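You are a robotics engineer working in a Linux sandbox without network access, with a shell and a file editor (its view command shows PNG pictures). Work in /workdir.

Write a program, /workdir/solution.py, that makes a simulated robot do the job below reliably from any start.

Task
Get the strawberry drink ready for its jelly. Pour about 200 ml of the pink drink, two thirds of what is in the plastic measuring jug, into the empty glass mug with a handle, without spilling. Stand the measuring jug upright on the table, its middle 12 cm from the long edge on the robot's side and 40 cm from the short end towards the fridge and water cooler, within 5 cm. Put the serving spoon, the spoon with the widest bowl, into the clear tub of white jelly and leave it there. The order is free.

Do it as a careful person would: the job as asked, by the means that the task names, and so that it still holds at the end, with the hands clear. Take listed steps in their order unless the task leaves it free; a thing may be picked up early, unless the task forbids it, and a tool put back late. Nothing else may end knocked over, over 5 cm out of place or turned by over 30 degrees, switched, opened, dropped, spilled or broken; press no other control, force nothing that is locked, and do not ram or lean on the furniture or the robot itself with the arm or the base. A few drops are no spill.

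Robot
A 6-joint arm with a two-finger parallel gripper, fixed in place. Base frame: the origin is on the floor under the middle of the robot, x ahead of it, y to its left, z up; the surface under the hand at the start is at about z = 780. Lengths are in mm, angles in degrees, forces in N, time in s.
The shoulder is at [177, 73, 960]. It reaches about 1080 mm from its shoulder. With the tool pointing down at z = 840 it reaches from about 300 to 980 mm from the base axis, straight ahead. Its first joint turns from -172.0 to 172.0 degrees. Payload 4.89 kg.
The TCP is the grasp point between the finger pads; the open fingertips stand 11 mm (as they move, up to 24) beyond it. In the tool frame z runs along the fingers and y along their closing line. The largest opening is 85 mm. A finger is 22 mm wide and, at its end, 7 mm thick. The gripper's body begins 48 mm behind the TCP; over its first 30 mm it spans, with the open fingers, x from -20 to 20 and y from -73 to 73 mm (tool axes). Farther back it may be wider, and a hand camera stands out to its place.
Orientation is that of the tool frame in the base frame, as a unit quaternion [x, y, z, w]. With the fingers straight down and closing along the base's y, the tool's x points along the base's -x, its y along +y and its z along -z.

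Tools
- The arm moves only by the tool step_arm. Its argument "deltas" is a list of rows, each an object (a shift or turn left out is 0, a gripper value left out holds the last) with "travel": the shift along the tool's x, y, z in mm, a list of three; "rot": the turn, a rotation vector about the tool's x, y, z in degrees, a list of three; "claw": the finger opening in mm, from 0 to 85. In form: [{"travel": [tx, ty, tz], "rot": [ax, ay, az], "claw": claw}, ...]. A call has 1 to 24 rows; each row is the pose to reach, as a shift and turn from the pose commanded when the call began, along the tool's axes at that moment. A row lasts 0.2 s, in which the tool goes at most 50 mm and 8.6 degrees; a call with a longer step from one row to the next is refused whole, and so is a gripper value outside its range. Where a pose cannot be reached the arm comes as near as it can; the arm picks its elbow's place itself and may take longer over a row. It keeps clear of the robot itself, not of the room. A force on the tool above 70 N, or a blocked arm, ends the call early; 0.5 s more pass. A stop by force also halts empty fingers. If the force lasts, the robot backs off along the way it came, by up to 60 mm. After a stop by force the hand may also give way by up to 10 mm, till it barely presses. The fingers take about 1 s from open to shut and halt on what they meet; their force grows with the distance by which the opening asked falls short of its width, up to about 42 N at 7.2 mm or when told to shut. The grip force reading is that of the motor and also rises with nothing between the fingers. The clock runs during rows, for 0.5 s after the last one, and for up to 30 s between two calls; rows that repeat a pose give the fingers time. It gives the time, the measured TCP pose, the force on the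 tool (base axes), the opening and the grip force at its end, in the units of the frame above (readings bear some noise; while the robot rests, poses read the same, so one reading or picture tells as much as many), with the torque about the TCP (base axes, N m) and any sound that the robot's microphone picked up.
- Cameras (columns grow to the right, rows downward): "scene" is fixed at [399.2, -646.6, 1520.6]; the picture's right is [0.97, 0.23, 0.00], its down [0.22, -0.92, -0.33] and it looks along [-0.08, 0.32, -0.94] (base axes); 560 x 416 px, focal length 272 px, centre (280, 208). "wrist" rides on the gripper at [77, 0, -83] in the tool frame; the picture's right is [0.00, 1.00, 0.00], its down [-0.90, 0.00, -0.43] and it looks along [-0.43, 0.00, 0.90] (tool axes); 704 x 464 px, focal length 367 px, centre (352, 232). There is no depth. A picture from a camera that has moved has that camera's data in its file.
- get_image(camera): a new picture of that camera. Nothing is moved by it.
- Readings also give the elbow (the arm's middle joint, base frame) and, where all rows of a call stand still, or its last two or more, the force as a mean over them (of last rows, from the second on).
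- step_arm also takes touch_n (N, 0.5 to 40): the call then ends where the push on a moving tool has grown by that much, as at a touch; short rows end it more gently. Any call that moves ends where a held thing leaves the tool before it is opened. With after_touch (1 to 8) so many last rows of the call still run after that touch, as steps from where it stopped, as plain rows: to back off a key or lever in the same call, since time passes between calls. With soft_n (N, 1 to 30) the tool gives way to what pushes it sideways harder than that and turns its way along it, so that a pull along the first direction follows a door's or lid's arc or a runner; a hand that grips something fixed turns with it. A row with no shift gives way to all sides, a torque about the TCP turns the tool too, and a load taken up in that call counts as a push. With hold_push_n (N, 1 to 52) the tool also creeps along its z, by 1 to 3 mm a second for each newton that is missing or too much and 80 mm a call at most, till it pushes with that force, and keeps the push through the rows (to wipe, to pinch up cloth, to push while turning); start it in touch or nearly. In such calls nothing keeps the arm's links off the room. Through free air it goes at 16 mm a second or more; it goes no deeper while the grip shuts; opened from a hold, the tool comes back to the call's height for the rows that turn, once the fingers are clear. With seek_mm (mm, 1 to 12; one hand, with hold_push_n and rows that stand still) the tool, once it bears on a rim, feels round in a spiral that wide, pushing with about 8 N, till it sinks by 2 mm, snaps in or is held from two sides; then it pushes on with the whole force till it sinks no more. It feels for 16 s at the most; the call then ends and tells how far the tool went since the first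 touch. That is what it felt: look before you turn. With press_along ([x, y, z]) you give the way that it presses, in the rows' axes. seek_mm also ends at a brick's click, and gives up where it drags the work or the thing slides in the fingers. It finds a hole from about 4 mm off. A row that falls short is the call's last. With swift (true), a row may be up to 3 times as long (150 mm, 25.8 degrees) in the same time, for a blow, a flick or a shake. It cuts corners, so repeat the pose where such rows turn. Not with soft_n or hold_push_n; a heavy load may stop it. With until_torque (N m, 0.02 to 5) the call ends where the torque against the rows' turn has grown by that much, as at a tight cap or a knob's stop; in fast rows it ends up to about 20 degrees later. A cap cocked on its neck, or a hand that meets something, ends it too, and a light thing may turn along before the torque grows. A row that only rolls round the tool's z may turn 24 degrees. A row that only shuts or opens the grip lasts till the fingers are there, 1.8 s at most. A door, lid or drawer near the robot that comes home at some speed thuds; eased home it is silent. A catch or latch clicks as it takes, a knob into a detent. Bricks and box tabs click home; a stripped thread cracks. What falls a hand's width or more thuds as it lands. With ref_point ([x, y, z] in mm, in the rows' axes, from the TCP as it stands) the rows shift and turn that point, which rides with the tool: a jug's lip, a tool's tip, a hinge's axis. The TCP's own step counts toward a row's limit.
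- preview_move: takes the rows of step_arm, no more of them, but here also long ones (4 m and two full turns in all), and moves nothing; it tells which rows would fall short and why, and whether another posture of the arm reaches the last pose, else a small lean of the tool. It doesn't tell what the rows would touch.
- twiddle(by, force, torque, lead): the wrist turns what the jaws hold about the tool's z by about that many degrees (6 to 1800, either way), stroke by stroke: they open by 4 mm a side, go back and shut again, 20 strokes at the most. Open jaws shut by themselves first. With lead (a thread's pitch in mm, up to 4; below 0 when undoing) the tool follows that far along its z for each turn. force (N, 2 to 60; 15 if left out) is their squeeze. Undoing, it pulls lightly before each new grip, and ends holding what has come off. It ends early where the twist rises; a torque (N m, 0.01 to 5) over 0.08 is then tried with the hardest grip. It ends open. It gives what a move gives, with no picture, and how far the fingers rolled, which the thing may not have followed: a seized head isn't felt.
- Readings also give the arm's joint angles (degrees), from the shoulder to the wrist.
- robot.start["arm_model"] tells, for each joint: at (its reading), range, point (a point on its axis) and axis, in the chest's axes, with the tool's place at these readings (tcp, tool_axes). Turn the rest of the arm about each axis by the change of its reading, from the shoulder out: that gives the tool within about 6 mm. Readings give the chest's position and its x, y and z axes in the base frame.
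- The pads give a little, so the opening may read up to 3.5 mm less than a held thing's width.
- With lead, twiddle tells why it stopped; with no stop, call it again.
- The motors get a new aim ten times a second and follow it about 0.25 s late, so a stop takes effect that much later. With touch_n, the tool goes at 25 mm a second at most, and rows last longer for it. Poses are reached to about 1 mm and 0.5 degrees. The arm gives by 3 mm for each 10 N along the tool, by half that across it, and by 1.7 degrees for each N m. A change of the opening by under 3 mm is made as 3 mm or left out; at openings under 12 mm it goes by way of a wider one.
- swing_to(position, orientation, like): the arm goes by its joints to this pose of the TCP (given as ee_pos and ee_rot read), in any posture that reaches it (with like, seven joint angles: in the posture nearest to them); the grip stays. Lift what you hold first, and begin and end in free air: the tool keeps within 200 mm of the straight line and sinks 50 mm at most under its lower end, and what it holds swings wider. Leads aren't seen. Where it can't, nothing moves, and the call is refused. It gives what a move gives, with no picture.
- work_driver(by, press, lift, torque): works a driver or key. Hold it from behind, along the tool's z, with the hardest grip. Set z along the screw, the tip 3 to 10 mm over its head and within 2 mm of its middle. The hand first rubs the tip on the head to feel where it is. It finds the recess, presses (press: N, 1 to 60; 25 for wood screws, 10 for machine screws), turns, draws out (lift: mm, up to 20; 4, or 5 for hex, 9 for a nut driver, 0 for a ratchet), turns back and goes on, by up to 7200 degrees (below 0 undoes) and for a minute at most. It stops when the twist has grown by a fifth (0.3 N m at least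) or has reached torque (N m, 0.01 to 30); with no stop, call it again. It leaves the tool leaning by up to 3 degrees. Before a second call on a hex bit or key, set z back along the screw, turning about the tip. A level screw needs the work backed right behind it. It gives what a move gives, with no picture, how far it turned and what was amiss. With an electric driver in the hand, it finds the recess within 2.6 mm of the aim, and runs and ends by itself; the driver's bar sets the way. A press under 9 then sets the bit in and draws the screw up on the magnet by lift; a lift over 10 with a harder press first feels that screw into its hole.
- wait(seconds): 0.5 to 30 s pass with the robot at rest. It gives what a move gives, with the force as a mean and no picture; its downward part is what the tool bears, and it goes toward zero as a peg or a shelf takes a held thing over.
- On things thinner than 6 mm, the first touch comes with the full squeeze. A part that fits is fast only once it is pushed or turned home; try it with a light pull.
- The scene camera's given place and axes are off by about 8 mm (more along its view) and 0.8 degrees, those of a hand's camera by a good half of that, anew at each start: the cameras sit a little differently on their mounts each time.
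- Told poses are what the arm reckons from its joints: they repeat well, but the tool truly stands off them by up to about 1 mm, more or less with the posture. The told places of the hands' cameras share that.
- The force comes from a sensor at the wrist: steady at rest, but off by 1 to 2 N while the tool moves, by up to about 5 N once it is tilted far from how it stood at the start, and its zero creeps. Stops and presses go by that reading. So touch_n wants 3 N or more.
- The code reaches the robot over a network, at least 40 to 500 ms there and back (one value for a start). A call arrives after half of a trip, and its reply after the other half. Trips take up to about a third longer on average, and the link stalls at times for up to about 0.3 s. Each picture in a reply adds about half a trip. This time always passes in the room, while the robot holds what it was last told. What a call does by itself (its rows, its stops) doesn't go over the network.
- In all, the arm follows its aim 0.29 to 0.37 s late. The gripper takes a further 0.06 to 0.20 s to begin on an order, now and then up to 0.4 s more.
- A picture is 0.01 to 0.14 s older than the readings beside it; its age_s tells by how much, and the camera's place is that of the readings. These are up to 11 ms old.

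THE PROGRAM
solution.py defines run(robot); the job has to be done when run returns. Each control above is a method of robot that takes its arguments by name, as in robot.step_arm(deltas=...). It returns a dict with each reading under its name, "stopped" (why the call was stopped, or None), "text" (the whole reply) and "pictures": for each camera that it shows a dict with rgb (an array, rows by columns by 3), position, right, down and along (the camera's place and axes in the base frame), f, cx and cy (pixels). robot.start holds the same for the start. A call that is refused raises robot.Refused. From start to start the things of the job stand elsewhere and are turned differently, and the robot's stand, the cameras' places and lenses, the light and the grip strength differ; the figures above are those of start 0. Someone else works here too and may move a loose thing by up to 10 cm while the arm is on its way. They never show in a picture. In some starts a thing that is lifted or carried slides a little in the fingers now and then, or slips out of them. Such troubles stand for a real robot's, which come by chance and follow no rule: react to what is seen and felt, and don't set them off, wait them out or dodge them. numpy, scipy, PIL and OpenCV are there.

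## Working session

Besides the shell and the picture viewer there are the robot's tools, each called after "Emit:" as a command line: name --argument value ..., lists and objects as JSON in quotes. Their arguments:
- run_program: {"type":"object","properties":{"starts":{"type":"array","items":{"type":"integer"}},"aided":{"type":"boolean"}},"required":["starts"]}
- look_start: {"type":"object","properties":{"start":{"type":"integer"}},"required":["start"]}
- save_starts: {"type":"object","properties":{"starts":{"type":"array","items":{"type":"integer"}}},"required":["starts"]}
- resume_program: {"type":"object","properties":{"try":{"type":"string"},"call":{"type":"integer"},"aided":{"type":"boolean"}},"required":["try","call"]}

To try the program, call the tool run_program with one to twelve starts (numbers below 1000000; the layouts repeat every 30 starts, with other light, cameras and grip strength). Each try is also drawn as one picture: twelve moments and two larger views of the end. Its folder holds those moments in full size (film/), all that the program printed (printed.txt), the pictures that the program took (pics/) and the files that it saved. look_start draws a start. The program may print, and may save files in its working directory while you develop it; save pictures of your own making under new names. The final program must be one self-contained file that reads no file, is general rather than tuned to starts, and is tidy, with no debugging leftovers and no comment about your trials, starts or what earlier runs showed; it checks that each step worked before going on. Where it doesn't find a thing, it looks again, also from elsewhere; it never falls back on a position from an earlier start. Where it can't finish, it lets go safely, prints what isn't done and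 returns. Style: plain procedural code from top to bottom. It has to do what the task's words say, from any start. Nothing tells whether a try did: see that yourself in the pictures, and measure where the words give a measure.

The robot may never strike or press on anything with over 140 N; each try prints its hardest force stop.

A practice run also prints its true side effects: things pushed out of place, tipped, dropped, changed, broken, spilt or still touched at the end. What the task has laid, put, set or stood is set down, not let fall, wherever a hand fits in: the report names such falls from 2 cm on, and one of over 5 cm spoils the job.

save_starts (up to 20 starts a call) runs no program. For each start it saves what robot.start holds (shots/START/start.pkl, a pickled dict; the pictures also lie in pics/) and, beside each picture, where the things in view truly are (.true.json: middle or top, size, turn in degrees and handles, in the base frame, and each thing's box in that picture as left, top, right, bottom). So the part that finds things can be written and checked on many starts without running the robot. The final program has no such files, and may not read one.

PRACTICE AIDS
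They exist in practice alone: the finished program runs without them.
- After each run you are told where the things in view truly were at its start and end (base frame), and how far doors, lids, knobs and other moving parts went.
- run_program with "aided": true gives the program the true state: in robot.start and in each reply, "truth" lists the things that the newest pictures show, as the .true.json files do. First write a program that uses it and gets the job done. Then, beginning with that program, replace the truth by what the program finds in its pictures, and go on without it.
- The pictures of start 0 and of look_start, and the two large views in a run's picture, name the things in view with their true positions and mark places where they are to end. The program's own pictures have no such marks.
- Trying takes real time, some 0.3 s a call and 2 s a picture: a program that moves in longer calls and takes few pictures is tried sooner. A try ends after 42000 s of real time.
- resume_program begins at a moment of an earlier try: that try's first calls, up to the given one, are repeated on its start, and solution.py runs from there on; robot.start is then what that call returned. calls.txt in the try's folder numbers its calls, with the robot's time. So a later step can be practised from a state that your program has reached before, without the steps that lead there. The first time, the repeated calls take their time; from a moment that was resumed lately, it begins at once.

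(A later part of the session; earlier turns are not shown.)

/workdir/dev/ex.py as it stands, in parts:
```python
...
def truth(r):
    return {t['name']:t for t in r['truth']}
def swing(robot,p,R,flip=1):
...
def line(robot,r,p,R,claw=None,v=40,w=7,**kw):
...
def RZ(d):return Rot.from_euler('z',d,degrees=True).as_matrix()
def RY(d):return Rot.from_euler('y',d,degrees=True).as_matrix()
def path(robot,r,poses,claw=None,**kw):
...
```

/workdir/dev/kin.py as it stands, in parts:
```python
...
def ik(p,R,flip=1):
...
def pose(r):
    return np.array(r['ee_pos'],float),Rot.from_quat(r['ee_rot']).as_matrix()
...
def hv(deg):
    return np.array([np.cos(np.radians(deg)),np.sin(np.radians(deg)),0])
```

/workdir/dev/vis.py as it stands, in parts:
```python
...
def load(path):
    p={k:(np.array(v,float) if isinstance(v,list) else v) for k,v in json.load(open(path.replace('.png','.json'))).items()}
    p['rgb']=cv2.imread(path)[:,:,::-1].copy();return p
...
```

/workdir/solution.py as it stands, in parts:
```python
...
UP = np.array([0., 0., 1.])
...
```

```bash
cd /workdir && for d in runs/009_start1 runs/010_start1 runs/010_start2 runs/010_start3; do echo "== $d"; cut -c1-170 $d/printed.txt | head -20; done; sed -n 1,200p runs/010_start1/solution.py | tail -45
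```

```text
== runs/009_start1
at [0.1, 0.1, 0.7]
shut None [-0.8, 1.5, 2.2] [0.05, -0.2, 0.07]
hook l0 x76 z108 shut t 7.2 w 18.7 22.2 (0, array([-59.6,   0.1,  36. ])) None
hook l0 x76 z108 up t 9.2 w 19.1 22.9 (9, array([-49.6,   0.5,  45.8])) None
hook l0 x76 z108 tilt45 t 14.7 w 18.7 22.8 (49, array([-51.9,  -0.3,  45. ])) None
hook l0 x76 z108 back t 20.0 w 18.7 23.2 (9, array([-50.8,  -0.3,  46.1])) None
open None
at [0.5, 0.1, 0.5]
shut None [0.0, 1.5, 6.9] [0.08, -0.11, 0.02]
hook l0 x77 z100 shut t 32.0 w 20.5 21.5 (0, array([-60.8,  -0.2,  29.1])) None
hook l0 x77 z100 up t 33.9 w 19.1 22.3 (9, array([-49.8,   0.8,  43.9])) None
hook l0 x77 z100 tilt45 t 40.7 w 19.1 22.5 (52, array([-49. ,   0.3,  44.7])) None
hook l0 x77 z100 back t 45.8 w 19.1 22.7 (9, array([-49.2,  -0.1,  45. ])) None
open None
at [0.5, 0.0, 1.0]
shut None [0.4, 0.3, 0.6] [0.35, 0.33, -0.02]
hook l12 x72 z102 shut t 58.0 w 20.9 21.6 (0, array([-49.6,  -0.7,  39.8])) None
hook l12 x72 z102 up t 60.1 w 20.9 21.8 (1, array([-49.4,   0.6,  39.7])) None
hook l12 x72 z102 tilt45 t 65.4 w 20.9 22.0 (44, array([-49.5,  -0.2,  40. ])) None
hook l12 x72 z102 back t 71.0 w 20.9 21.9 (1, array([-49.1,  -0.2,  40.2])) None
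== runs/010_start1
up t 9.3 w 20.9 21.7 (1, array([-48.4,   0.6,  42.3])) None
tilt45 t 14.6 w 20.9 22.1 (44, array([-47.6,   0.1,  42.6])) None
back t 20.2 w 20.9 22.5 (1, array([-48.8,   0.6,  42.3])) None
moved [684.0, -205.0, 852.0] [686.0, -207.0, 852.0]
up t 34.5 w 20.9 21.6 (1, array([-48.8,   0.5,  41.4])) None
tilt45 t 41.0 w 20.9 22.1 (44, array([-47.9,   0.1,  41.4])) None
back t 46.4 w 20.9 21.9 (1, array([-48.1,   0.7,  41.3])) None
moved [686.0, -207.0, 852.0] [688.0, -210.0, 852.0]
up t 59.2 w 20.9 21.9 (1, array([-48.1,  -0.3,  42.2])) None
tilt45 t 64.8 w 20.9 22.0 (44, array([-48.2,  -0.2,  42.7])) None
back t 70.3 w 20.9 21.7 (1, array([-48.3,   0.4,  42.5])) None
moved [688.0, -210.0, 852.0] [689.0, -212.0, 852.0]
up t 83.2 w 20.9 21.9 (2, array([-48.6,   0.7,  40.9])) None
tilt45 t 88.5 w 20.9 21.8 (43, array([-48.1,   0.5,  41.9])) None
back t 94.1 w 20.9 22.1 (2, array([-48.7,   0.8,  41.4])) None
moved [689.0, -212.0, 852.0] [692.0, -215.0, 852.0]
up t 107.0 w 21.1 31.2 (3, array([-40. ,   0.8,  69.2])) None
STOP stopped in row 6: the held thing left the tool; the commanded pose is now the measured one
tilt45 t 112.2 w 0.0 24.0 (0, array([-31.6, -28.6, 224.2])) None
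== runs/010_start2
up t 13.4 w 20.7 12.3 (1, array([-47.5,  -0.8,  42.7])) None
tilt45 t 20.0 w 20.7 12.0 (44, array([-48.3,  -0.8,  42.8])) None
back t 26.7 w 20.7 12.0 (1, array([-48. ,  -0.7,  43. ])) None
up t 42.1 w 20.7 11.9 (0, array([-47.4,  -0.9,  44.2])) None
STOP stopped in row 6: the held thing left the tool; the commanded pose is now the measured one
tilt45 t 48.7 w 0.0 13.2 (86, array([-50.7,  26.8, 240.7])) None
== runs/010_start3
up t 8.7 w 20.7 14.4 (1, array([-47. ,   0.1,  43.5])) None
tilt45 t 14.2 w 20.7 13.5 (44, array([-48.6,   0. ,  44.3])) None
back t 19.4 w 20.7 13.3 (1, array([-47.2,  -0.3,  43. ])) None
moved [663.0, -115.0, 852.0] [662.0, -113.0, 852.0]
up t 32.0 w 20.7 14.2 (1, array([-47.6,  -0.1,  42.7])) None
tilt45 t 37.2 w 20.7 13.0 (44, array([-48.5,   0.1,  42. ])) None
back t 42.4 w 20.7 12.7 (1, array([-47.4,   0. ,  42.6])) None
moved [662.0, -113.0, 852.0] [662.0, -111.0, 852.0]
up t 55.0 w 20.7 16.5 (1, array([-47.4,   0.6,  42.8])) None
tilt45 t 60.5 w 20.7 13.5 (43, array([-48.1,   0. ,  41.7])) None
back t 65.6 w 20.7 13.4 (2, array([-48.5,   0.2,  41.7])) None
moved [662.0, -111.0, 852.0] [660.0, -107.0, 852.0]
up t 78.0 w 20.7 17.0 (2, array([-47.2,   0.4,  42.7])) None
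tilt45 t 83.2 w 20.7 12.5 (43, array([-49.1,   0.4,  41.5])) None
back t 88.4 w 20.7 12.7 (2, array([-48.7,   0.7,  42.2])) None
moved [660.0, -107.0, 852.0] [659.0, -104.0, 852.0]
up t 101.0 w 20.7 16.6 (1, array([-47.4,   0. ,  42.8])) None
tilt45 t 106.3 w 21.2 13.0 (44, array([-48.7,   0.4,  42.4])) None
back t 111.6 w 20.7 13.3 (1, array([-48.4,  -0.4,  42. ])) None
moved [659.0, -104.0, 852.0] [658.0, -101.0, 852.0]
import sys,os,pickle
sys.path.insert(0,'/workdir/dev')
from ex import *
def run(robot):
    T=truth(robot.start)
    D=np.diag([1,-1,-1.])
    G=[(f'hook l{l} x{x} z{z}',np.array([x,0,z]),RY(l)@D,50) for l,x,z in [(15,72.5,102)]*8]
    T.update(truth(robot.get_image(camera='scene')))
    for name,Gp,GR,op in G:
      for k in range(2):
        jy=T['measuring jug']['yaw'];j=np.array(T['measuring jug']['centre'])-16.5*hv(jy);j[2]=780
        p,R=j+RZ(jy)@Gp,RZ(jy)@GR
        r=swing(robot,p-R[:,2]*90,R)
        T0=T['measuring jug']['centre'];T.update(truth(robot.get_image(camera='wrist')))
        if np.linalg.norm(np.array(T0)-T['measuring jug']['centre'])<2:break
        print('moved',T0,T['measuring jug']['centre'])
      if 1:
        r=line(robot,r,p,R,claw=op,v=20);
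        r=robot.step_arm(deltas=[{'claw':0}]);
        def rep(tag,r,pic=True):
            s=''
            if pic:
                T=truth(robot.get_image(camera='wrist'));t=T['measuring jug'];P,Q=pose(r);s=t['tilt'],np.round(Q.T@(t['centre']-P),1)
            print(tag,'t',r['time'],'w',r['gripper_width'],r['grip_force'],s,r['stopped'])
            return r['gripper_width']<3 or (pic and tag=='up' and s[0]>11)
        r=line(robot,r,p+UP*30,R,v=6)
        if not rep('up',r):
            r=line(robot,r,p+UP*150,R,v=20)
            R2=RZ(jy)@RY(-45)@RZ(-jy)@R
            r=line(robot,r,p+UP*180+hv(-45)*100,R2,w=4)
            if rep('tilt45',r):return
            r=line(robot,r,p+UP*150,R,w=4)
            r=line(robot,r,p+UP*30,R,v=20)
            if rep('back',r):return
        r=line(robot,r,p,R,v=6)
        r=robot.step_arm(deltas=[{'claw':op}]);
        r=line(robot,r,p-R[:,2]*90,R,v=20)
```

```bash
cd /workdir && for d in runs/004_start0 runs/005_start1 runs/006_start0 runs/006_start1 runs/007_start0 runs/007_start1 runs/008_start2 runs/008_start4 runs/008_start6; do echo "== $d"; grep -n "G=" $d/solution.py | cut -c1-260; cut -c1-130 $d/printed.txt | grep -v "^at\|^open\|^shut" | head -16; done; cat dev/ex.py
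```

```text
== runs/004_start0
tare 6.4 [625.9, -329.9, 875.1] F [0.25, -0.21, 0.37] T [0.04, 0.08, 0.06] w 60.5 0.1 [-47.2, 26.8, 0.0, 101.4, 135.0, 76.3, -63.3
lift 9.8 [624.6, -329.9, 905.9] F [0.4, 0.2, -3.6] T [-0.1, 0.24, 0.01] w 22.1 41.6 [-47.1, 24.3, 0.0, 99.6, 130.4, 76.9, -63.3] [
    {'name': 'measuring jug', 'centre': [697.0, -308.0, 865.0], 'size': [173.0, 120.0, 145.0], 'yaw': -163.0, 'tilt': 13, 'foot_to
hold 12.4 [624.4, -330.0, 905.7] F [0.11, -0.16, -3.59] T [-0.07, 0.26, 0.06] w 22.1 41.7 [-47.3, 24.2, 0.0, 100.0, 130.9, 76.4, -
hold 14.9 [624.4, -330.0, 905.7] F [0.35, -0.12, -3.42] T [-0.03, 0.28, 0.07] w 22.1 41.6 [-47.3, 24.2, 0.0, 100.0, 131.0, 76.3, -
hold 17.5 [624.5, -330.1, 905.9] F [-0.04, -0.19, -1.9] T [-0.01, 0.1, 0.06] w 22.1 41.9 [-47.3, 24.2, 0.0, 99.9, 130.9, 76.3, -63
hold 20.0 [624.5, -330.1, 905.9] F [-0.49, -0.34, -0.79] T [-0.01, 0.08, 0.04] w 22.1 41.8 [-47.3, 24.2, 0.0, 100.0, 130.9, 76.3, 
hold 22.6 [624.5, -330.1, 905.9] F [-0.44, -0.31, -0.82] T [-0.01, 0.09, 0.05] w 22.1 41.4 [-47.3, 24.2, 0.0, 100.0, 130.9, 76.3, 
hold 25.1 [624.5, -330.1, 905.9] F [-0.46, -0.34, -0.77] T [0.03, 0.02, 0.06] w 22.1 41.9 [-47.3, 24.2, 0.0, 100.0, 130.9, 76.3, -
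    {'name': 'measuring jug', 'centre': [697.0, -308.0, 865.0], 'size': [173.0, 120.0, 145.0], 'yaw': -163.0, 'tilt': 13, 'foot_to
lift 27.4 [626.0, -328.8, 1044.1] F [0.5, -0.4, -4.4] T [0.02, 0.21, 0.06] w 22.1 41.7 [-47.1, 16.5, 0.0, 88.4, 111.6, 76.6, -63.3
[-38.81886829  33.50508745  61.05712227  90.29181871 104.39267525
 106.72057599] [-59.44599396  23.95838813  81.27935202 101.51609394  50.14451796
  84.20433834] [-70.03914302  25.54530351  81.01738382  77.46875081  28.92357016
  57.5536472 ]
over 35.6 [658.3, -385.2, 1042.9] F [1.0, 0.2, -0.4] T [-0.23, -0.05, 0.16] w 22.1 41.9 [-38.6, 33.6, 0.0, 60.9, 90.1, 104.8, 107.
== runs/005_start1
7:    G=[(f'lean{l} z{z}',np.array([x,0,z]),RY(l)@D,50) for l,x,z in [(0,95,95),(30,95,85),(45,95,85),(60,95,85),(45,99,89),(75,95,85),(0,80,137),(0,86,125),(30,88,125)]]
lean0 z95 t 15.2 w 22.9 30.6 F [-0.02 -0.04 -5.13] T [ 0.   -0.4  -0.04] {'name': 'measuring jug', 'centre': [684.0, -204.0, 876.0
lean30 z85 t 35.4 w 22.0 30.7 F [ 0.03  0.25 -3.43] T [ 0.05 -0.1  -0.06] {'name': 'measuring jug', 'centre': [684.0, -206.0, 863.
lean45 z85 t 55.2 w 21.6 30.4 F [-0.14  0.63 -5.12] T [ 0.   -0.28 -0.03] {'name': 'measuring jug', 'centre': [683.0, -206.0, 864.
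lean60 z85 t 75.5 w 21.6 30.9 F [ 0.01  0.   -4.65] T [ 0.07 -0.35 -0.07] {'name': 'measuring jug', 'centre': [683.0, -204.0, 871.
lean45 z89 t 95.8 w 21.6 30.9 F [-0.26 -0.24 -4.79] T [-0.04 -0.39 -0.01] {'name': 'measuring jug', 'centre': [682.0, -203.0, 864.
lean75 z85 t 116.6 w 21.6 30.9 F [ 0.17  0.25 -4.8 ] T [ 0.01 -0.41 -0.08] {'name': 'measuring jug', 'centre': [682.0, -202.0, 875
lean0 z137 t 138.9 w 21.6 30.5 F [ 0.58 -0.13 -5.03] T [ 0.08 -0.39 -0.01] {'name': 'measuring jug', 'centre': [680.0, -199.0, 874
lean0 z125 t 159.2 w 22.0 30.9 F [-0.14 -0.45 -2.86] T [-0.06 -0.04 -0.04] {'name': 'measuring jug', 'centre': [676.0, -194.0, 863
lean30 z125 t 179.3 w 21.6 30.6 F [ 0.04 -0.09 -5.29] T [ 0.03 -0.3  -0.04] {'name': 'measuring jug', 'centre': [677.0, -197.0, 87
rim30 z130 t 199.9 w 4.0 28.2 F [ 0.04 -0.36 -5.01] T [ 0.08 -0.24 -0.02] {'name': 'measuring jug', 'centre': [672.0, -194.0, 871.
rim30 z115 t 219.6 w 4.0 28.1 F [ 0.02 -0.27 -5.32] T [ 0.05 -0.24 -0.04] {'name': 'measuring jug', 'centre': [670.0, -192.0, 871.
rim90 z125 t 241.0 w 5.3 29.6 F [-0.31 -0.4  -4.73] T [ 0.17  0.06 -0.04] {'name': 'measuring jug', 'centre': [668.0, -198.0, 870.
== runs/006_start0
7:    G=[(f'lean{l} x{x} z{z}',np.array([x,0,z]),RY(l)@D,50) for l,x,z in [(0,95,95),(0,91,95),(0,87,95),(0,99,95),(0,95,102),(0,91,102),(0,95,110),(6,95,95),(-8,95,95),(0,93,91),(0,75,137),(0,75,145)]]
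lean0 x95 z95 t 10.6 w 22.9 40.7 F [ 0.05 -0.13 -5.21] T [-0.03 -0.5  -0.01] 1 [804.0, 951.0]
      [(2.4, -0.1, 22.9), (10.8, 0.03, 22.9), (21.0, 0.32, 22.9), (36.4, 0.71, 22.9)]
lean0 x91 z95 t 34.2 w 23.1 42.4 F [-0.03 -0.18 -5.37] T [ 0.01 -0.42 -0.02] 0 [804.0, 950.0]
      [(1.2, -0.23, 23.1), (9.2, 0.08, 23.1), (20.5, 0.25, 23.1), (36.6, 0.68, 23.1)]
lean0 x87 z95 t 59.2 w 22.9 41.6 F [-0.06 -0.21 -4.96] T [-0.01 -0.39 -0.03] 0 [803.0, 949.0]
      [(3.8, -0.08, 22.9), (12.1, 0.06, 22.9), (26.7, 0.39, 22.9), (44.2, 0.68, 22.9)]
lean0 x99 z95 t 83.5 w 22.9 41.4 F [ 0.24 -0.05 -5.15] T [ 0.07 -0.4  -0.02] 0 [804.0, 950.0]
      [(-0.5, -0.21, 22.9), (8.7, -0.12, 22.9), (18.8, 0.17, 22.9), (34.9, 0.56, 22.9), (51.3, 1.11, 22.9)]
lean0 x95 z102 t 109.5 w 22.1 41.8 F [-0.4  -0.38 -3.62] T [-0.06 -0.16 -0.02] 11 [775.0, 951.0]
      [(4.4, -0.11, 22.1), (10.7, 0.09, 22.1), (13.3, 0.22, 22.1), (12.1, 0.02, 22.1), (12.1, 0.17, 22.1)]
lean0 x91 z102 t 134.2 w 22.1 41.5 F [ 0.61 -0.05 -3.6 ] T [-0.01 -0.12 -0.01] 11 [775.0, 951.0]
      [(3.4, 0.05, 22.1), (10.8, -0.03, 22.1), (20.4, -0.1, 22.1), (18.6, 0.15, 22.1), (21.0, 0.3, 22.1)]
lean0 x95 z110 t 160.1 w 22.1 41.9 F [ 0.03  0.18 -3.89] T [ 0.1  -0.19  0.  ] 10 [775.0, 949.0]
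      [(5.1, 0.13, 22.1), (12.0, 0.11, 22.1), (21.0, -0.03, 22.1), (11.3, 0.1, 22.1), (4.6, 0.09, 22.1)]
lean6 x95 z95 t 186.1 w 22.5 41.3 F [ 0.27 -0.05 -4.88] T [ 0.02 -0.41 -0.02] 1 [804.0, 950.0]
      [(1.7, -0.03, 22.5), (10.9, 0.15, 22.5), (19.6, 0.39, 22.5), (35.7, 0.85, 22.5)]
== runs/006_start1
7:    G=[(f'lean{l} x{x} z{z}',np.array([x,0,z]),RY(l)@D,50) for l,x,z in [(0,95,95),(0,91,95),(0,87,95),(0,99,95),(0,95,102),(0,91,102),(0,95,110),(6,95,95),(-8,95,95),(0,93,91),(0,75,137),(0,75,145)]]
lean0 x95 z95 t 12.9 w 22.9 30.5 F [ 0.07 -0.02 -4.69] T [ 0.08 -0.45 -0.02] 0 [804.0, 950.0]
      [(2.8, -0.14, 22.9), (11.4, -0.02, 22.9), (25.5, 0.23, 22.9), (41.8, 0.58, 22.9)]
lean0 x91 z95 t 36.6 w 22.9 30.6 F [-0.03 -0.13 -5.1 ] T [ 0.04 -0.44 -0.03] 0 [804.0, 949.0]
      [(1.8, -0.33, 22.9), (11.2, -0.19, 22.9), (23.8, 0.12, 22.9), (41.4, 0.36, 22.9)]
lean0 x87 z95 t 62.5 w 22.9 30.2 F [-0.04  0.27 -4.55] T [ 0.03 -0.3  -0.02] 0 [804.0, 950.0]
      [(-0.0, -0.18, 22.9), (8.4, 0.14, 22.9), (18.8, 0.39, 22.9), (37.0, 0.5, 22.9)]
lean0 x99 z95 t 87.6 w 22.4 30.9 F [-0.16  0.22 -4.35] T [-0.03 -0.38 -0.04] 0 [804.0, 951.0]
      [(-0.2, -0.13, 22.4), (6.9, -0.0, 22.4), (19.9, 0.36, 22.4), (34.9, 0.8, 22.4), (55.0, 1.19, 22.4)]
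lean0 x95 z102 t 114.0 w 22.0 30.5 F [-0.49  0.13 -2.44] T [-0.02  0.03 -0.03] 11 [775.0, 951.0]
      [(4.6, 0.07, 22.0), (11.4, 0.0, 22.0), (10.9, 0.07, 22.0), (9.9, 0.15, 22.0), (8.9, 0.14, 22.0)]
lean0 x91 z102 t 138.6 w 22.0 31.1 F [ 0.42  0.1  -3.01] T [ 0.05 -0.05 -0.02] 11 [775.0, 950.0]
      [(7.6, -0.04, 22.0), (16.1, -0.08, 22.0), (9.0, -0.04, 22.0), (8.3, -0.02, 22.0), (9.2, 0.17, 22.0)]
lean0 x95 z110 t 163.6 w 22.0 30.8 F [ 0.13  0.4  -2.99] T [ 0.08 -0.08 -0.02] 10 [776.0, 948.0]
      [(4.2, 0.17, 22.0), (13.0, 0.04, 22.0), (10.3, -0.03, 22.0), (8.4, 0.13, 22.0), (7.4, -0.05, 22.0)]
lean6 x95 z95 t 188.8 w 22.4 30.7 F [-0.06 -0.38 -5.32] T [-0.08 -0.36  0.  ] 0 [805.0, 951.0]
      [(-1.6, -0.29, 22.4), (6.2, -0.14, 22.4), (16.1, 0.2, 22.4), (29.6, 0.57, 22.4), (47.4, 0.79, 22.4)]
== runs/007_start0
7:    G=[(f'strad lean{l} z{z}',np.array([x,0,z]),RY(l)@RZ(90)@D,68) for l,x,z in [(0,79,125),(0,79,117),(0,79,110),(-3,79,117)]]
strad lean0 z125 shut t 8.6 w 48.7 41.6 F [ 0.81 -0.11 -0.07] T [-0.04  0.03  0.  ] 0 [-0.1 62.1 52.1] None
strad lean0 z125 up t 10.4 w 48.7 41.5 F [ 0.21 -0.11 -5.17] T [ 0.02 -0.36 -0.01] 0 [ 0.1 62.4 52.7] None
strad lean0 z125 tilt45 t 15.3 w 48.7 41.5 F [-2.19  0.69 -3.97] T [0.16 0.22 0.06] 45 [ 0.4 62.4 53.1] None
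strad lean0 z125 back t 20.2 w 48.7 41.3 F [ 0.21 -0.41 -4.67] T [-0.04 -0.33  0.01] 1 [-0.6 62.1 52.2] None
strad lean0 z117 shut t 31.8 w 49.1 40.8 F [ 0.53 -0.21  0.03] T [ 0.15 -0.1  -0.04] 0 [-0.4 61.7 44.7] None
strad lean0 z117 up t 33.6 w 48.7 40.1 F [ 0.03 -0.31 -5.27] T [-0.01 -0.29 -0.02] 2 [-0.2 60.9 46. ] None
strad lean0 z117 tilt45 t 38.5 w 48.7 39.7 F [-2.27  0.29 -3.97] T [0.13 0.26 0.01] 46 [-0.6 60.9 46.3] None
strad lean0 z117 back t 43.3 w 48.7 40.2 F [ 0.33 -0.01 -5.07] T [ 0.01 -0.31  0.  ] 1 [-0.2 60.9 45.6] None
strad lean0 z110 shut t 54.9 w 49.6 40.7 F [-0.47 -0.36  2.53] T [-0.07  0.05  0.02] 0 [-0.3 61.5 38.7] None
strad lean0 z110 up t 56.7 w 49.6 41.0 F [-0.17 -0.46 -5.07] T [-0.05 -0.34 -0.02] 1 [-0.8 60.8 39. ] None
strad lean0 z110 tilt45 t 61.5 w 49.6 40.8 F [-2.27  0.54 -4.27] T [0.14 0.14 0.02] 45 [-0.8 60.9 38.4] None
strad lean0 z110 back t 66.1 w 49.6 40.3 F [-0.07  0.24 -4.47] T [ 0.05 -0.39  0.01] 0 [-0.4 61.5 38.9] None
strad lean-3 z117 shut t 78.1 w 50.4 40.7 F [ 1.37 -0.02  2.6 ] T [-0.13  0.02 -0.07] 0 [-1.1 63.1 41.3] None
strad lean-3 z117 up t 79.9 w 49.1 36.9 F [ 0.07 -0.22 -5.3 ] T [-0.05 -0.37 -0.04] 3 [-0.2 61.8 46.8] None
strad lean-3 z117 tilt45 t 84.7 w 49.1 36.3 F [-1.93  0.58 -4.3 ] T [0.09 0.14 0.05] 48 [-0.9 61.7 47.1] None
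strad lean-3 z117 back t 89.7 w 49.1 36.8 F [ 0.37  0.38 -3.7 ] T [ 0.03 -0.41 -0.01] 3 [-0.7 61.6 47. ] None
== runs/007_start1
7:    G=[(f'strad lean{l} z{z}',np.array([x,0,z]),RY(l)@RZ(90)@D,68) for l,x,z in [(0,79,125),(0,79,117),(0,79,110),(-3,79,117)]]
strad lean0 z125 shut t 9.7 w 48.8 30.3 F [ 0.47 -0.78  0.51] T [ 0.04  0.   -0.01] 0 [  0.4 -62.   52. ] None
strad lean0 z125 up t 11.8 w 48.8 30.0 F [-0.33  0.12 -4.49] T [-0.02 -0.26  0.  ] 1 [ -0.7 -61.8  52.9] None
strad lean0 z125 tilt45 t 16.8 w 48.8 30.1 F [-2.13  0.52 -6.49] T [-0.16  0.03 -0.1 ] 45 [  0.1 -61.4  53.7] None
strad lean0 z125 back t 21.7 w 48.8 30.7 F [-0.43  0.32 -4.39] T [-0.01 -0.23  0.01] 1 [ -0.9 -61.1  53.6] None
strad lean0 z117 shut t 33.7 w 49.3 30.1 F [ 0.8  -0.45 -0.52] T [-0.03  0.01  0.01] 0 [  0.6 -61.9  44. ] None
strad lean0 z117 up t 35.8 w 48.8 29.5 F [ 0.3   0.15 -5.42] T [ 0.06 -0.33 -0.02] 2 [ -0.3 -60.7  45.4] None
strad lean0 z117 tilt45 t 40.7 w 48.8 29.6 F [-0.8   0.05 -6.82] T [-0.05 -0.18 -0.07] 46 [ -0.2 -61.1  45.6] None
strad lean0 z117 back t 45.4 w 48.8 29.8 F [ 0.9  -0.25 -5.42] T [ 0.08 -0.44 -0.01] 1 [  0.2 -60.6  44.8] None
strad lean0 z110 shut t 57.3 w 49.3 30.2 F [0.21 0.7  0.21] T [ 0.05 -0.11  0.04] 0 [ -0.2 -61.8  37.6] None
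strad lean0 z110 up t 59.2 w 49.3 30.6 F [-1.09 -0.3  -5.19] T [-0.14 -0.27 -0.01] 1 [ -0.4 -61.2  38.4] None
strad lean0 z110 tilt45 t 64.1 w 49.3 29.8 F [-1.99  0.5  -7.09] T [-0.12 -0.07 -0.08] 45 [ -0.8 -61.3  38.6] None
strad lean0 z110 back t 69.0 w 49.3 30.3 F [-0.29  0.3  -4.89] T [-0.02 -0.26 -0.01] 0 [ -0.4 -61.3  37.7] None
strad lean-3 z117 shut t 80.9 w 49.9 30.2 F [-0.94  1.01  3.74] T [0.   0.43 0.  ] 0 [  0.  -63.9  42.3] None
strad lean-3 z117 up t 82.8 w 49.5 29.3 F [-0.04  0.31 -5.16] T [ 0.09 -0.32  0.  ] 1 [  0.1 -62.9  45.1] None
STOP stopped in row 12: the held thing left the tool; the commanded pose is now the measured one
strad lean-3 z117 tilt45 t 87.7 w 5.5 1.1 F [-1.64  0.01 -1.56] T [-0.06 -0.09 -0.1 ] 104 [ -51.4 -429.8  794.2] stopped in row 12
== runs/008_start2
7:    G=[(f'strad z{z}',np.array([x,0,z]),RY(l)@RZ(90)@D,68) for l,x,z in [(0,79,122),(0,79,110),(0,79,122),(0,79,110),(0,79,122)]]
strad z122 up t 11.7 w 48.8 19.6 (2, array([ -0.1, -60.6,  52.7])) None
strad z122 high t 15.0 w 48.8 20.0  None
strad z122 tilt45 t 18.5 w 48.8 20.0 (47, array([  0. , -61.1,  54.9])) None
strad z122 untilt t 22.8 w 48.8 20.1  None
strad z122 back t 25.2 w 48.8 20.1 (1, array([  0.7, -60.7,  53.6])) None
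strad z110 up t 41.6 w 49.6 20.7 (1, array([ -0.4, -61.6,  37.5])) None
strad z110 high t 44.8 w 48.8 18.7  None
strad z110 tilt45 t 48.4 w 48.8 19.2 (47, array([  0.7, -60.8,  43.7])) None
strad z110 untilt t 52.6 w 48.8 19.1  None
strad z110 back t 55.0 w 48.8 19.5 (2, array([  1. , -60.8,  43.2])) None
strad z122 up t 71.5 w 48.8 19.6 (2, array([  0.2, -60.8,  53.1])) None
strad z122 high t 74.7 w 48.8 19.5  None
strad z122 tilt45 t 78.2 w 48.8 19.8 (47, array([  0.4, -60.3,  55. ])) None
strad z122 untilt t 82.9 w 48.8 19.9  None
strad z122 back t 85.2 w 48.8 19.7 (5, array([  1.2, -59.4,  56.7])) None
moved [719.0, -112.0, 852.0] [722.0, -112.0, 852.0]
== runs/008_start4
7:    G=[(f'strad z{z}',np.array([x,0,z]),RY(l)@RZ(90)@D,68) for l,x,z in [(0,79,122),(0,79,110),(0,79,122),(0,79,110),(0,79,122)]]
strad z122 up t 7.3 w 48.7 21.6 (1, array([ -0.2, -60.5,  52.5])) None
strad z122 high t 9.6 w 48.7 20.9  None
strad z122 tilt45 t 12.9 w 48.7 20.9 (46, array([ -0.4, -60.7,  52.7])) None
strad z122 untilt t 16.2 w 48.7 21.0  None
strad z122 back t 18.4 w 48.7 21.3 (1, array([  0.7, -60.4,  52.7])) None
strad z110 up t 30.6 w 49.7 22.0 (1, array([  0.3, -60.3,  38.4])) None
strad z110 high t 32.9 w 49.7 21.5  None
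strad z110 tilt45 t 36.0 w 49.7 21.5 (45, array([  0.2, -61.1,  38.6])) None
strad z110 untilt t 39.4 w 49.7 21.5  None
strad z110 back t 41.3 w 49.7 21.1 (1, array([  0.3, -61. ,  38. ])) None
strad z122 up t 53.0 w 48.7 21.0 (2, array([  0. , -61.3,  51.5])) None
strad z122 high t 55.2 w 48.7 20.7  None
strad z122 tilt45 t 58.4 w 48.7 20.7 (46, array([ -0.4, -60.9,  52.8])) None
strad z122 untilt t 61.7 w 48.7 20.7  None
strad z122 back t 63.6 w 48.7 20.8 (1, array([  0. , -60.9,  52.4])) None
moved [699.0, -281.0, 852.0] [700.0, -278.0, 852.0]
== runs/008_start6
7:    G=[(f'strad z{z}',np.array([x,0,z]),RY(l)@RZ(90)@D,68) for l,x,z in [(0,79,122),(0,79,110),(0,79,122),(0,79,110),(0,79,122)]]
strad z122 up t 10.5 w 48.8 22.0 (2, array([ 0.2, 61.4, 51.7])) None
strad z122 high t 13.2 w 48.8 21.7  None
strad z122 tilt45 t 16.9 w 48.8 22.3 (44, array([ 0.3, 60.5, 52.2])) None
strad z122 untilt t 20.4 w 48.8 22.2  None
strad z122 back t 22.4 w 48.8 22.2 (2, array([ 0.2, 60.6, 53.6])) None
strad z110 up t 36.8 w 49.5 22.9 (1, array([-0.4, 61. , 37.9])) None
strad z110 high t 39.3 w 49.5 22.4  None
strad z110 tilt45 t 42.8 w 49.5 22.7 (43, array([-0.6, 61. , 38.4])) None
strad z110 untilt t 46.3 w 49.5 22.9  None
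strad z110 back t 48.4 w 49.5 23.2 (0, array([-0.6, 61.3, 38.4])) None
strad z122 up t 61.8 w 48.8 22.0 (2, array([-0.2, 60.8, 53. ])) None
strad z122 high t 64.5 w 48.5 22.3  None
strad z122 tilt45 t 68.0 w 48.5 22.2 (44, array([ 0.4, 60.2, 53.2])) None
strad z122 untilt t 71.5 w 48.5 22.0  None
strad z122 back t 73.8 w 48.5 21.7 (2, array([-0.3, 60.8, 53.2])) None
strad z110 up t 87.9 w 49.5 22.6 (0, array([-0.1, 61. , 37.8])) None
from kin import *
import pickle
def truth(r):
    return {t['name']:t for t in r['truth']}
def swing(robot,p,R,flip=1):
    q=ik(p,R,flip)
    if not ok(q):
        print('no ik',np.round(p),q);return None
    try:
        r=robot.swing_to(position=[float(v) for v in p],orientation=[float(v) for v in Rot.from_matrix(R).as_quat()],like=q7(q))
    except robot.Refused as e:
        print('refused',e);return None
    if r['stopped']:print('STOP',r['stopped'])
    return r
def line(robot,r,p,R,claw=None,v=40,w=7,**kw):
    p0,R0=pose(r)
    t=R0.T@(p-p0);rv=np.degrees(Rot.from_matrix(R0.T@R).as_rotvec())
    n=int(np.ceil(max(np.linalg.norm(t)/v,np.linalg.norm(rv)/w,1)))
    if n>24:
        m=Rot.from_rotvec(np.radians(rv/2)).as_matrix()
        r=line(robot,r,(p+p0)/2,R0@m,claw,v,w,**kw)
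        if r['stopped']:return r
        return line(robot,r,p,R,claw,v,w,**kw)
    rows=[{'travel':(t*k/n).tolist(),'rot':(rv*k/n).tolist()} for k in range(1,n+1)]
    if claw is not None:
        for x in rows:x['claw']=claw
    r=robot.step_arm(deltas=rows,**kw)
    if r['stopped']:print('STOP',r['stopped'])
    return r
def view(robot,eye,target,rights):
    best=None
    for rt in rights:
        p,R=cam_pose(np.array(eye,float),np.array(target,float),rt)
        q=ik(p,R)
        if ok(q,4):
            J=fk(q)[2]
            if min(j[2] for j in J)<960 or p[2]<830: continue
            best=(p,R);break
    if best is None: print('no view',eye);return
    r=swing(robot,*best)
    if r: 
        robot.get_image(camera='wrist');print('view',np.round(eye),np.round(target),r['time'])
    return r
def RZ(d):return Rot.from_euler('z',d,degrees=True).as_matrix()
def RY(d):return Rot.from_euler('y',d,degrees=True).as_matrix()
def path(robot,r,poses,claw=None,**kw):
    for i in range(0,len(poses),24):
        p0,R0=pose(r)
        rows=[{'travel':(R0.T@(p-p0)).tolist(),'rot':np.degrees(Rot.from_matrix(R0.T@R).as_rotvec()).tolist()} for p,R in poses[i:i+24]]
        if claw is not None:
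            for x in rows:x['claw']=claw
        r=robot.step_arm(deltas=rows,**kw)
        if r['stopped']:print('STOP',r['stopped']);break
    return r
def show(tag,r):
    print(tag,r['time'],r['ee_pos'],'F',r.get('mean force',r['wrist_force']),'T',r['torque'],'w',r['gripper_width'],r['grip_force'],r['joint angles'],[l for l in r['text'].split('\n') if 'sound' in l or 'hear' in l])
def tshow(r,names=('measuring jug',)):
    T=truth(r)
    for n in names:
        if n in T:print('   ',T[n])
```

```bash
cd /workdir && cat dev/kin.py; cp solution.py dev/solution_v2.py; python3 - <<'E'
import json,glob
for s in range(20):
    f=glob.glob(f'shots/{s}/**/*scene*.true.json',recursive=True)
    if not f: continue
    T=json.load(open(f[0]))
    T=T['things'] if isinstance(T,dict) and 'things' in T else T
    T={t['name']:t for t in T}
    def g(n):
        t=T.get(n); 
        return None if t is None else ([int(v) for v in (t.get('centre') or t.get('top'))[:2]],int(t['yaw']))
    print(s,g('table front strip'),'jug',g('measuring jug'),'mug',g('glass mug'),'tub',g('clear plastic tub'),'spoon',g('serving spoon'))
E
```

```text
import numpy as np
from scipy.spatial.transform import Rotation as Rot
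UP=np.array([0,0,1.])
BASE=np.array([60.,0,960.]);A2,A3,D4,D5,D6=425.,392.,134.,100.,242.
LO=np.array([-170,-95,2,-66,-170,-175.]);HI=np.array([170,112,164,273,170,175.])
def unit(v):
    v=np.asarray(v,float);return v/np.linalg.norm(v)
def fk(q):
    a,b,c,e5,f,g=np.radians(q)
    d=np.array([np.cos(a),np.sin(a),0]);n=np.array([-np.sin(a),np.cos(a),0])
    u=lambda t:d*np.sin(t)+UP*np.cos(t)
    el=BASE+A2*u(b);w1=el+A3*u(b+c);ph=b+c-e5
    e=u(ph+np.pi/2);w=u(ph+np.pi)
    w2=w1+D4*n;w3=w2+D5*e
    z=n*np.cos(f)+w*np.sin(f);x0=-e;y0=np.cross(z,x0)
    x=x0*np.cos(g)+y0*np.sin(g)
    return w3+D6*z,np.column_stack([x,np.cross(z,x),z]),[el,w1,w2,w3]
def ik(p,R,flip=1):
    z=R[:,2];c=p-D6*z-BASE;r=np.hypot(c[0],c[1])
    if r<D4+1:return None
    a=np.arctan2(c[1],c[0])-np.arcsin(D4/r)
    d=np.array([np.cos(a),np.sin(a),0]);n=np.array([-np.sin(a),np.cos(a),0])
    f=flip*np.arccos(np.clip(z@n,-1,1))
    ph=np.arctan2(-(z@d)*flip,-z[2]*flip)
    e=d*np.cos(ph)-UP*np.sin(ph)
    w=c-D5*e;h,v=w@d,w[2]
    k=(h*h+v*v-A2**2-A3**2)/(2*A2*A3)
    if abs(k)>1:return None
    cc=np.arccos(k);b=np.arctan2(h,v)-np.arctan2(A3*np.sin(cc),A2+A3*k)
    g=np.arctan2(R[:,0]@np.cross(z,-e),R[:,0]@-e)
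    q=np.degrees([a,b,cc,b+cc-ph,f,g])
    q[3]=(q[3]+76.5)%360-76.5
    q[0]=(q[0]+180)%360-180
    return q
def ok(q,m=2):
    return q is not None and (q>LO+m).all() and (q<HI-m).all()
def q6(r):
    j=r['joint angles'];return np.array(j[:2]+j[3:])
def q7(q):
    return [float(v) for v in (q[0],q[1],0,q[2],q[3],q[4],q[5])]
def pose(r):
    return np.array(r['ee_pos'],float),Rot.from_quat(r['ee_rot']).as_matrix()
CAMP=np.array([77,0,-83.]);CAMR=np.column_stack([[0,1,0],[-0.903,0,-0.43],[-0.43,0,0.903]])
def cam_pose(eye,target,right):
    al=unit(np.array(target)-eye);rt=unit(right-al*(al@right));C=np.column_stack([rt,np.cross(al,rt),al])
    R=Rot.from_matrix(C@CAMR.T).as_matrix()
    return eye-R@CAMP,R
def hv(deg):
    return np.array([np.cos(np.radians(deg)),np.sin(np.radians(deg)),0])
0 ([442, -513], -135) jug ([700, -307], -163) mug ([525, -467], 59) tub ([666, -644], 43) spoon ([170, -806], 74)
1 ([442, -442], -135) jug ([684, -205], 123) mug ([510, -283], -34) tub ([624, -552], -74) spoon ([301, -564], 112)
2 ([442, -442], -135) jug ([719, -114], 51) mug ([410, -359], 44) tub ([715, -612], 38) spoon ([440, -608], 55)
3 ([371, -442], -135) jug ([663, -115], -70) mug ([399, -482], -173) tub ([626, -604], 149) spoon ([151, -632], -136)
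4 ([442, -442], -135) jug ([698, -282], 44) mug ([480, -394], 57) tub ([778, -545], 30) spoon ([248, -578], -124)
5 ([371, -442], -135) jug ([670, -297], -90) mug ([435, -395], 146) tub ([631, -637], -59) spoon ([45, -778], 5)
6 ([407, -477], -135) jug ([674, -240], -170) mug ([500, -423], -122) tub ([599, -646], -35) spoon ([64, -774], -155)
7 ([407, -477], -135) jug ([655, -146], 20) mug ([382, -485], -64) tub ([703, -603], -68) spoon ([69, -825], 5)
8 ([442, -442], -135) jug ([651, -293], 27) mug ([502, -394], -61) tub ([814, -632], 45) spoon ([112, -679], -119)
9 ([371, -442], -135) jug ([629, -171], -13) mug ([412, -508], -126) tub ([634, -620], 96) spoon ([103, -798], 62)
10 ([407, -477], -135) jug ([519, -362], -19) mug ([328, -448], -116) tub ([672, -540], 52) spoon ([63, -829], 175)
11 ([407, -477], -135) jug ([751, -182], 143) mug ([463, -497], 146) tub ([748, -690], -138) spoon ([144, -638], -150)
12 ([407, -407], -135) jug ([615, -139], 101) mug ([478, -470], 64) tub ([717, -586], 86) spoon ([274, -413], -129)
13 ([442, -442], -135) jug ([745, -198], 119) mug ([519, -445], 19) tub ([661, -633], -49) spoon ([280, -631], 108)
14 ([407, -477], -135) jug ([689, -117], 19) mug ([457, -514], -62) tub ([723, -536], 43) spoon ([305, -630], 162)
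15 ([407, -477], -135) jug ([595, -422], -59) mug ([499, -540], -38) tub ([725, -652], -35) spoon ([177, -689], -100)
16 ([371, -442], -135) jug ([584, -194], 28) mug ([318, -468], -68) tub ([599, -579], -95) spoon ([103, -676], -76)
17 ([371, -513], -135) jug ([583, -314], -8) mug ([322, -493], -28) tub ([700, -600], 24) spoon ([47, -747], 39)
18 ([407, -477], -135) jug ([695, -234], -161) mug ([416, -501], 132) tub ([653, -649], -57) spoon ([159, -728], -70)
19 None jug ([469, -366], 102) mug ([294, -507], -66) tub ([703, -626], -130) spoon ([114, -749], -24)
```

```bash
cd /workdir && cat > dev/exp_side.py <<'E'
import sys,os,pickle
sys.path.insert(0,'/workdir/dev')
from ex import *
D=np.diag([1,-1,-1.])
H=np.column_stack([[0,0,1],[-1,0,0],[0,-1,0.]])
def jug(T):
    jy=T['measuring jug']['yaw'];j=np.array(T['measuring jug']['centre'])-16.5*hv(jy);j[2]=780
    return j,jy
def run(robot):
    T=truth(robot.start);r=robot.start
    T.update(truth(robot.get_image(camera='scene')))
    j,jy=jug(T)
    if abs(jy-45)>25:
        p,R=j+RZ(jy)@[72.5,0,102],RZ(jy)@RY(15)@D
        r=swing(robot,p-R[:,2]*120,R)
        T.update(truth(robot.get_image(camera='wrist')));j,jy=jug(T)
        p,R=j+RZ(jy)@[72.5,0,102],RZ(jy)@RY(15)@D
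        r=line(robot,r,p-R[:,2]*90,R,claw=50)
        r=line(robot,r,p,R,v=20);r=robot.step_arm(deltas=[{'claw':0}])
        r=line(robot,r,p+UP*10,R,v=6)
        p,R=j+RZ(45)@[72.5,0,102],RZ(45)@RY(15)@D
        r=line(robot,r,p+UP*10,R,w=5);r=line(robot,r,p,R,v=4);r=robot.step_arm(deltas=[{'claw':50}])
        r=line(robot,r,p-R[:,2]*150,R,v=20)
        T.update(truth(robot.get_image(camera='wrist')));j,jy=jug(T)
    G=[(97,0,110),(97,-8,110),(97,-16,110),(97,-24,110),(97,-8,114),(97,-16,114),(97,-8,110),(97,-16,110)]
    p,R=j+RZ(jy)@G[0],RZ(jy)@H
    r=swing(robot,p-R[:,2]*100+UP*250,R,-1)
    print(r['joint angles'])
    r=line(robot,r,p-R[:,2]*100,R,claw=36)
    for g in G:
        T.update(truth(robot.get_image(camera='wrist')));j,jy=jug(T)
        p,R=j+RZ(jy)@g,RZ(jy)@H
        r=line(robot,r,p-R[:,2]*80,R,claw=36)
        r=line(robot,r,p,R,v=15)
        r=robot.step_arm(deltas=[{'claw':0}])
        def rep(tag,r):
            t=truth(robot.get_image(camera='wrist')).get('measuring jug');P,Q=pose(r)
            s=None if t is None else (t['tilt'],np.round(Q.T@(t['centre']-P),1).tolist())
            print(g,tag,r['time'],'w',r['gripper_width'],r['grip_force'],s)
            return r['gripper_width']<3
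        rep('shut',r)
        r=line(robot,r,p+UP*30,R,v=6)
        if rep('up',r):return
        r=line(robot,r,p+UP*160,R,v=15)
        r=line(robot,r,p+UP*160-hv(jy)*60,R,v=10)
        if rep('high',r):return
        r=line(robot,r,p+UP*200-hv(jy)*60,RZ(jy)@RY(-48)@H,w=4)
        if rep('tilt',r):return
        r=line(robot,r,p+UP*160,R,w=4)
        r=line(robot,r,p+UP*30,R,v=20)
        if rep('back',r):return
        r=line(robot,r,p,R,v=6)
        r=robot.step_arm(deltas=[{'claw':36}])
        r=line(robot,r,p-R[:,2]*100,R,v=20)
E
cp dev/exp_side.py solution.py; python3 - <<'E'
import sys;sys.path.insert(0,'dev')
from exp_side import *
for j,jy in (([709,-127,780],51),([693,-219,780],45),([686,-293,780],44)):
    p,R=np.array(j)+RZ(jy)@[97,0,110],RZ(jy)@H
    for f in (1,-1):
        print(f,[None if ik(*x,f) is None else ik(*x,f).round().tolist() for x in ((p-R[:,2]*100+UP*250,R),(p,R),(p+UP*200-hv(jy)*60,RZ(jy)@RY(-77)@H))])
E
```

```text
1 [[4.0, 28.0, 111.0, 229.0, 133.0, -180.0], [-4.0, 62.0, 97.0, 249.0, 125.0, -180.0], [-10.0, 35.0, 110.0, 235.0, 119.0, -103.0]]
-1 [[4.0, 12.0, 99.0, 20.0, -133.0, -0.0], [-4.0, 39.0, 102.0, 50.0, -125.0, -0.0], [-10.0, 16.0, 101.0, 27.0, -119.0, 77.0]]
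1 [[-5.0, 27.0, 112.0, 229.0, 130.0, -180.0], [-12.0, 62.0, 97.0, 250.0, 123.0, -180.0], [-18.0, 35.0, 110.0, 235.0, 117.0, -103.0]]
-1 [[-5.0, 11.0, 99.0, 20.0, -130.0, -0.0], [-12.0, 38.0, 102.0, 51.0, -123.0, -0.0], [-18.0, 16.0, 100.0, 27.0, -117.0, 77.0]]
1 [[-14.0, 26.0, 114.0, 230.0, 122.0, -180.0], [-20.0, 62.0, 97.0, 250.0, 116.0, -180.0], [-27.0, 35.0, 109.0, 234.0, 109.0, -103.0]]
-1 [[-14.0, 10.0, 101.0, 21.0, -122.0, -0.0], [-20.0, 38.0, 102.0, 51.0, -116.0, -0.0], [-27.0, 17.0, 100.0, 27.0, -109.0, 77.0]]
```

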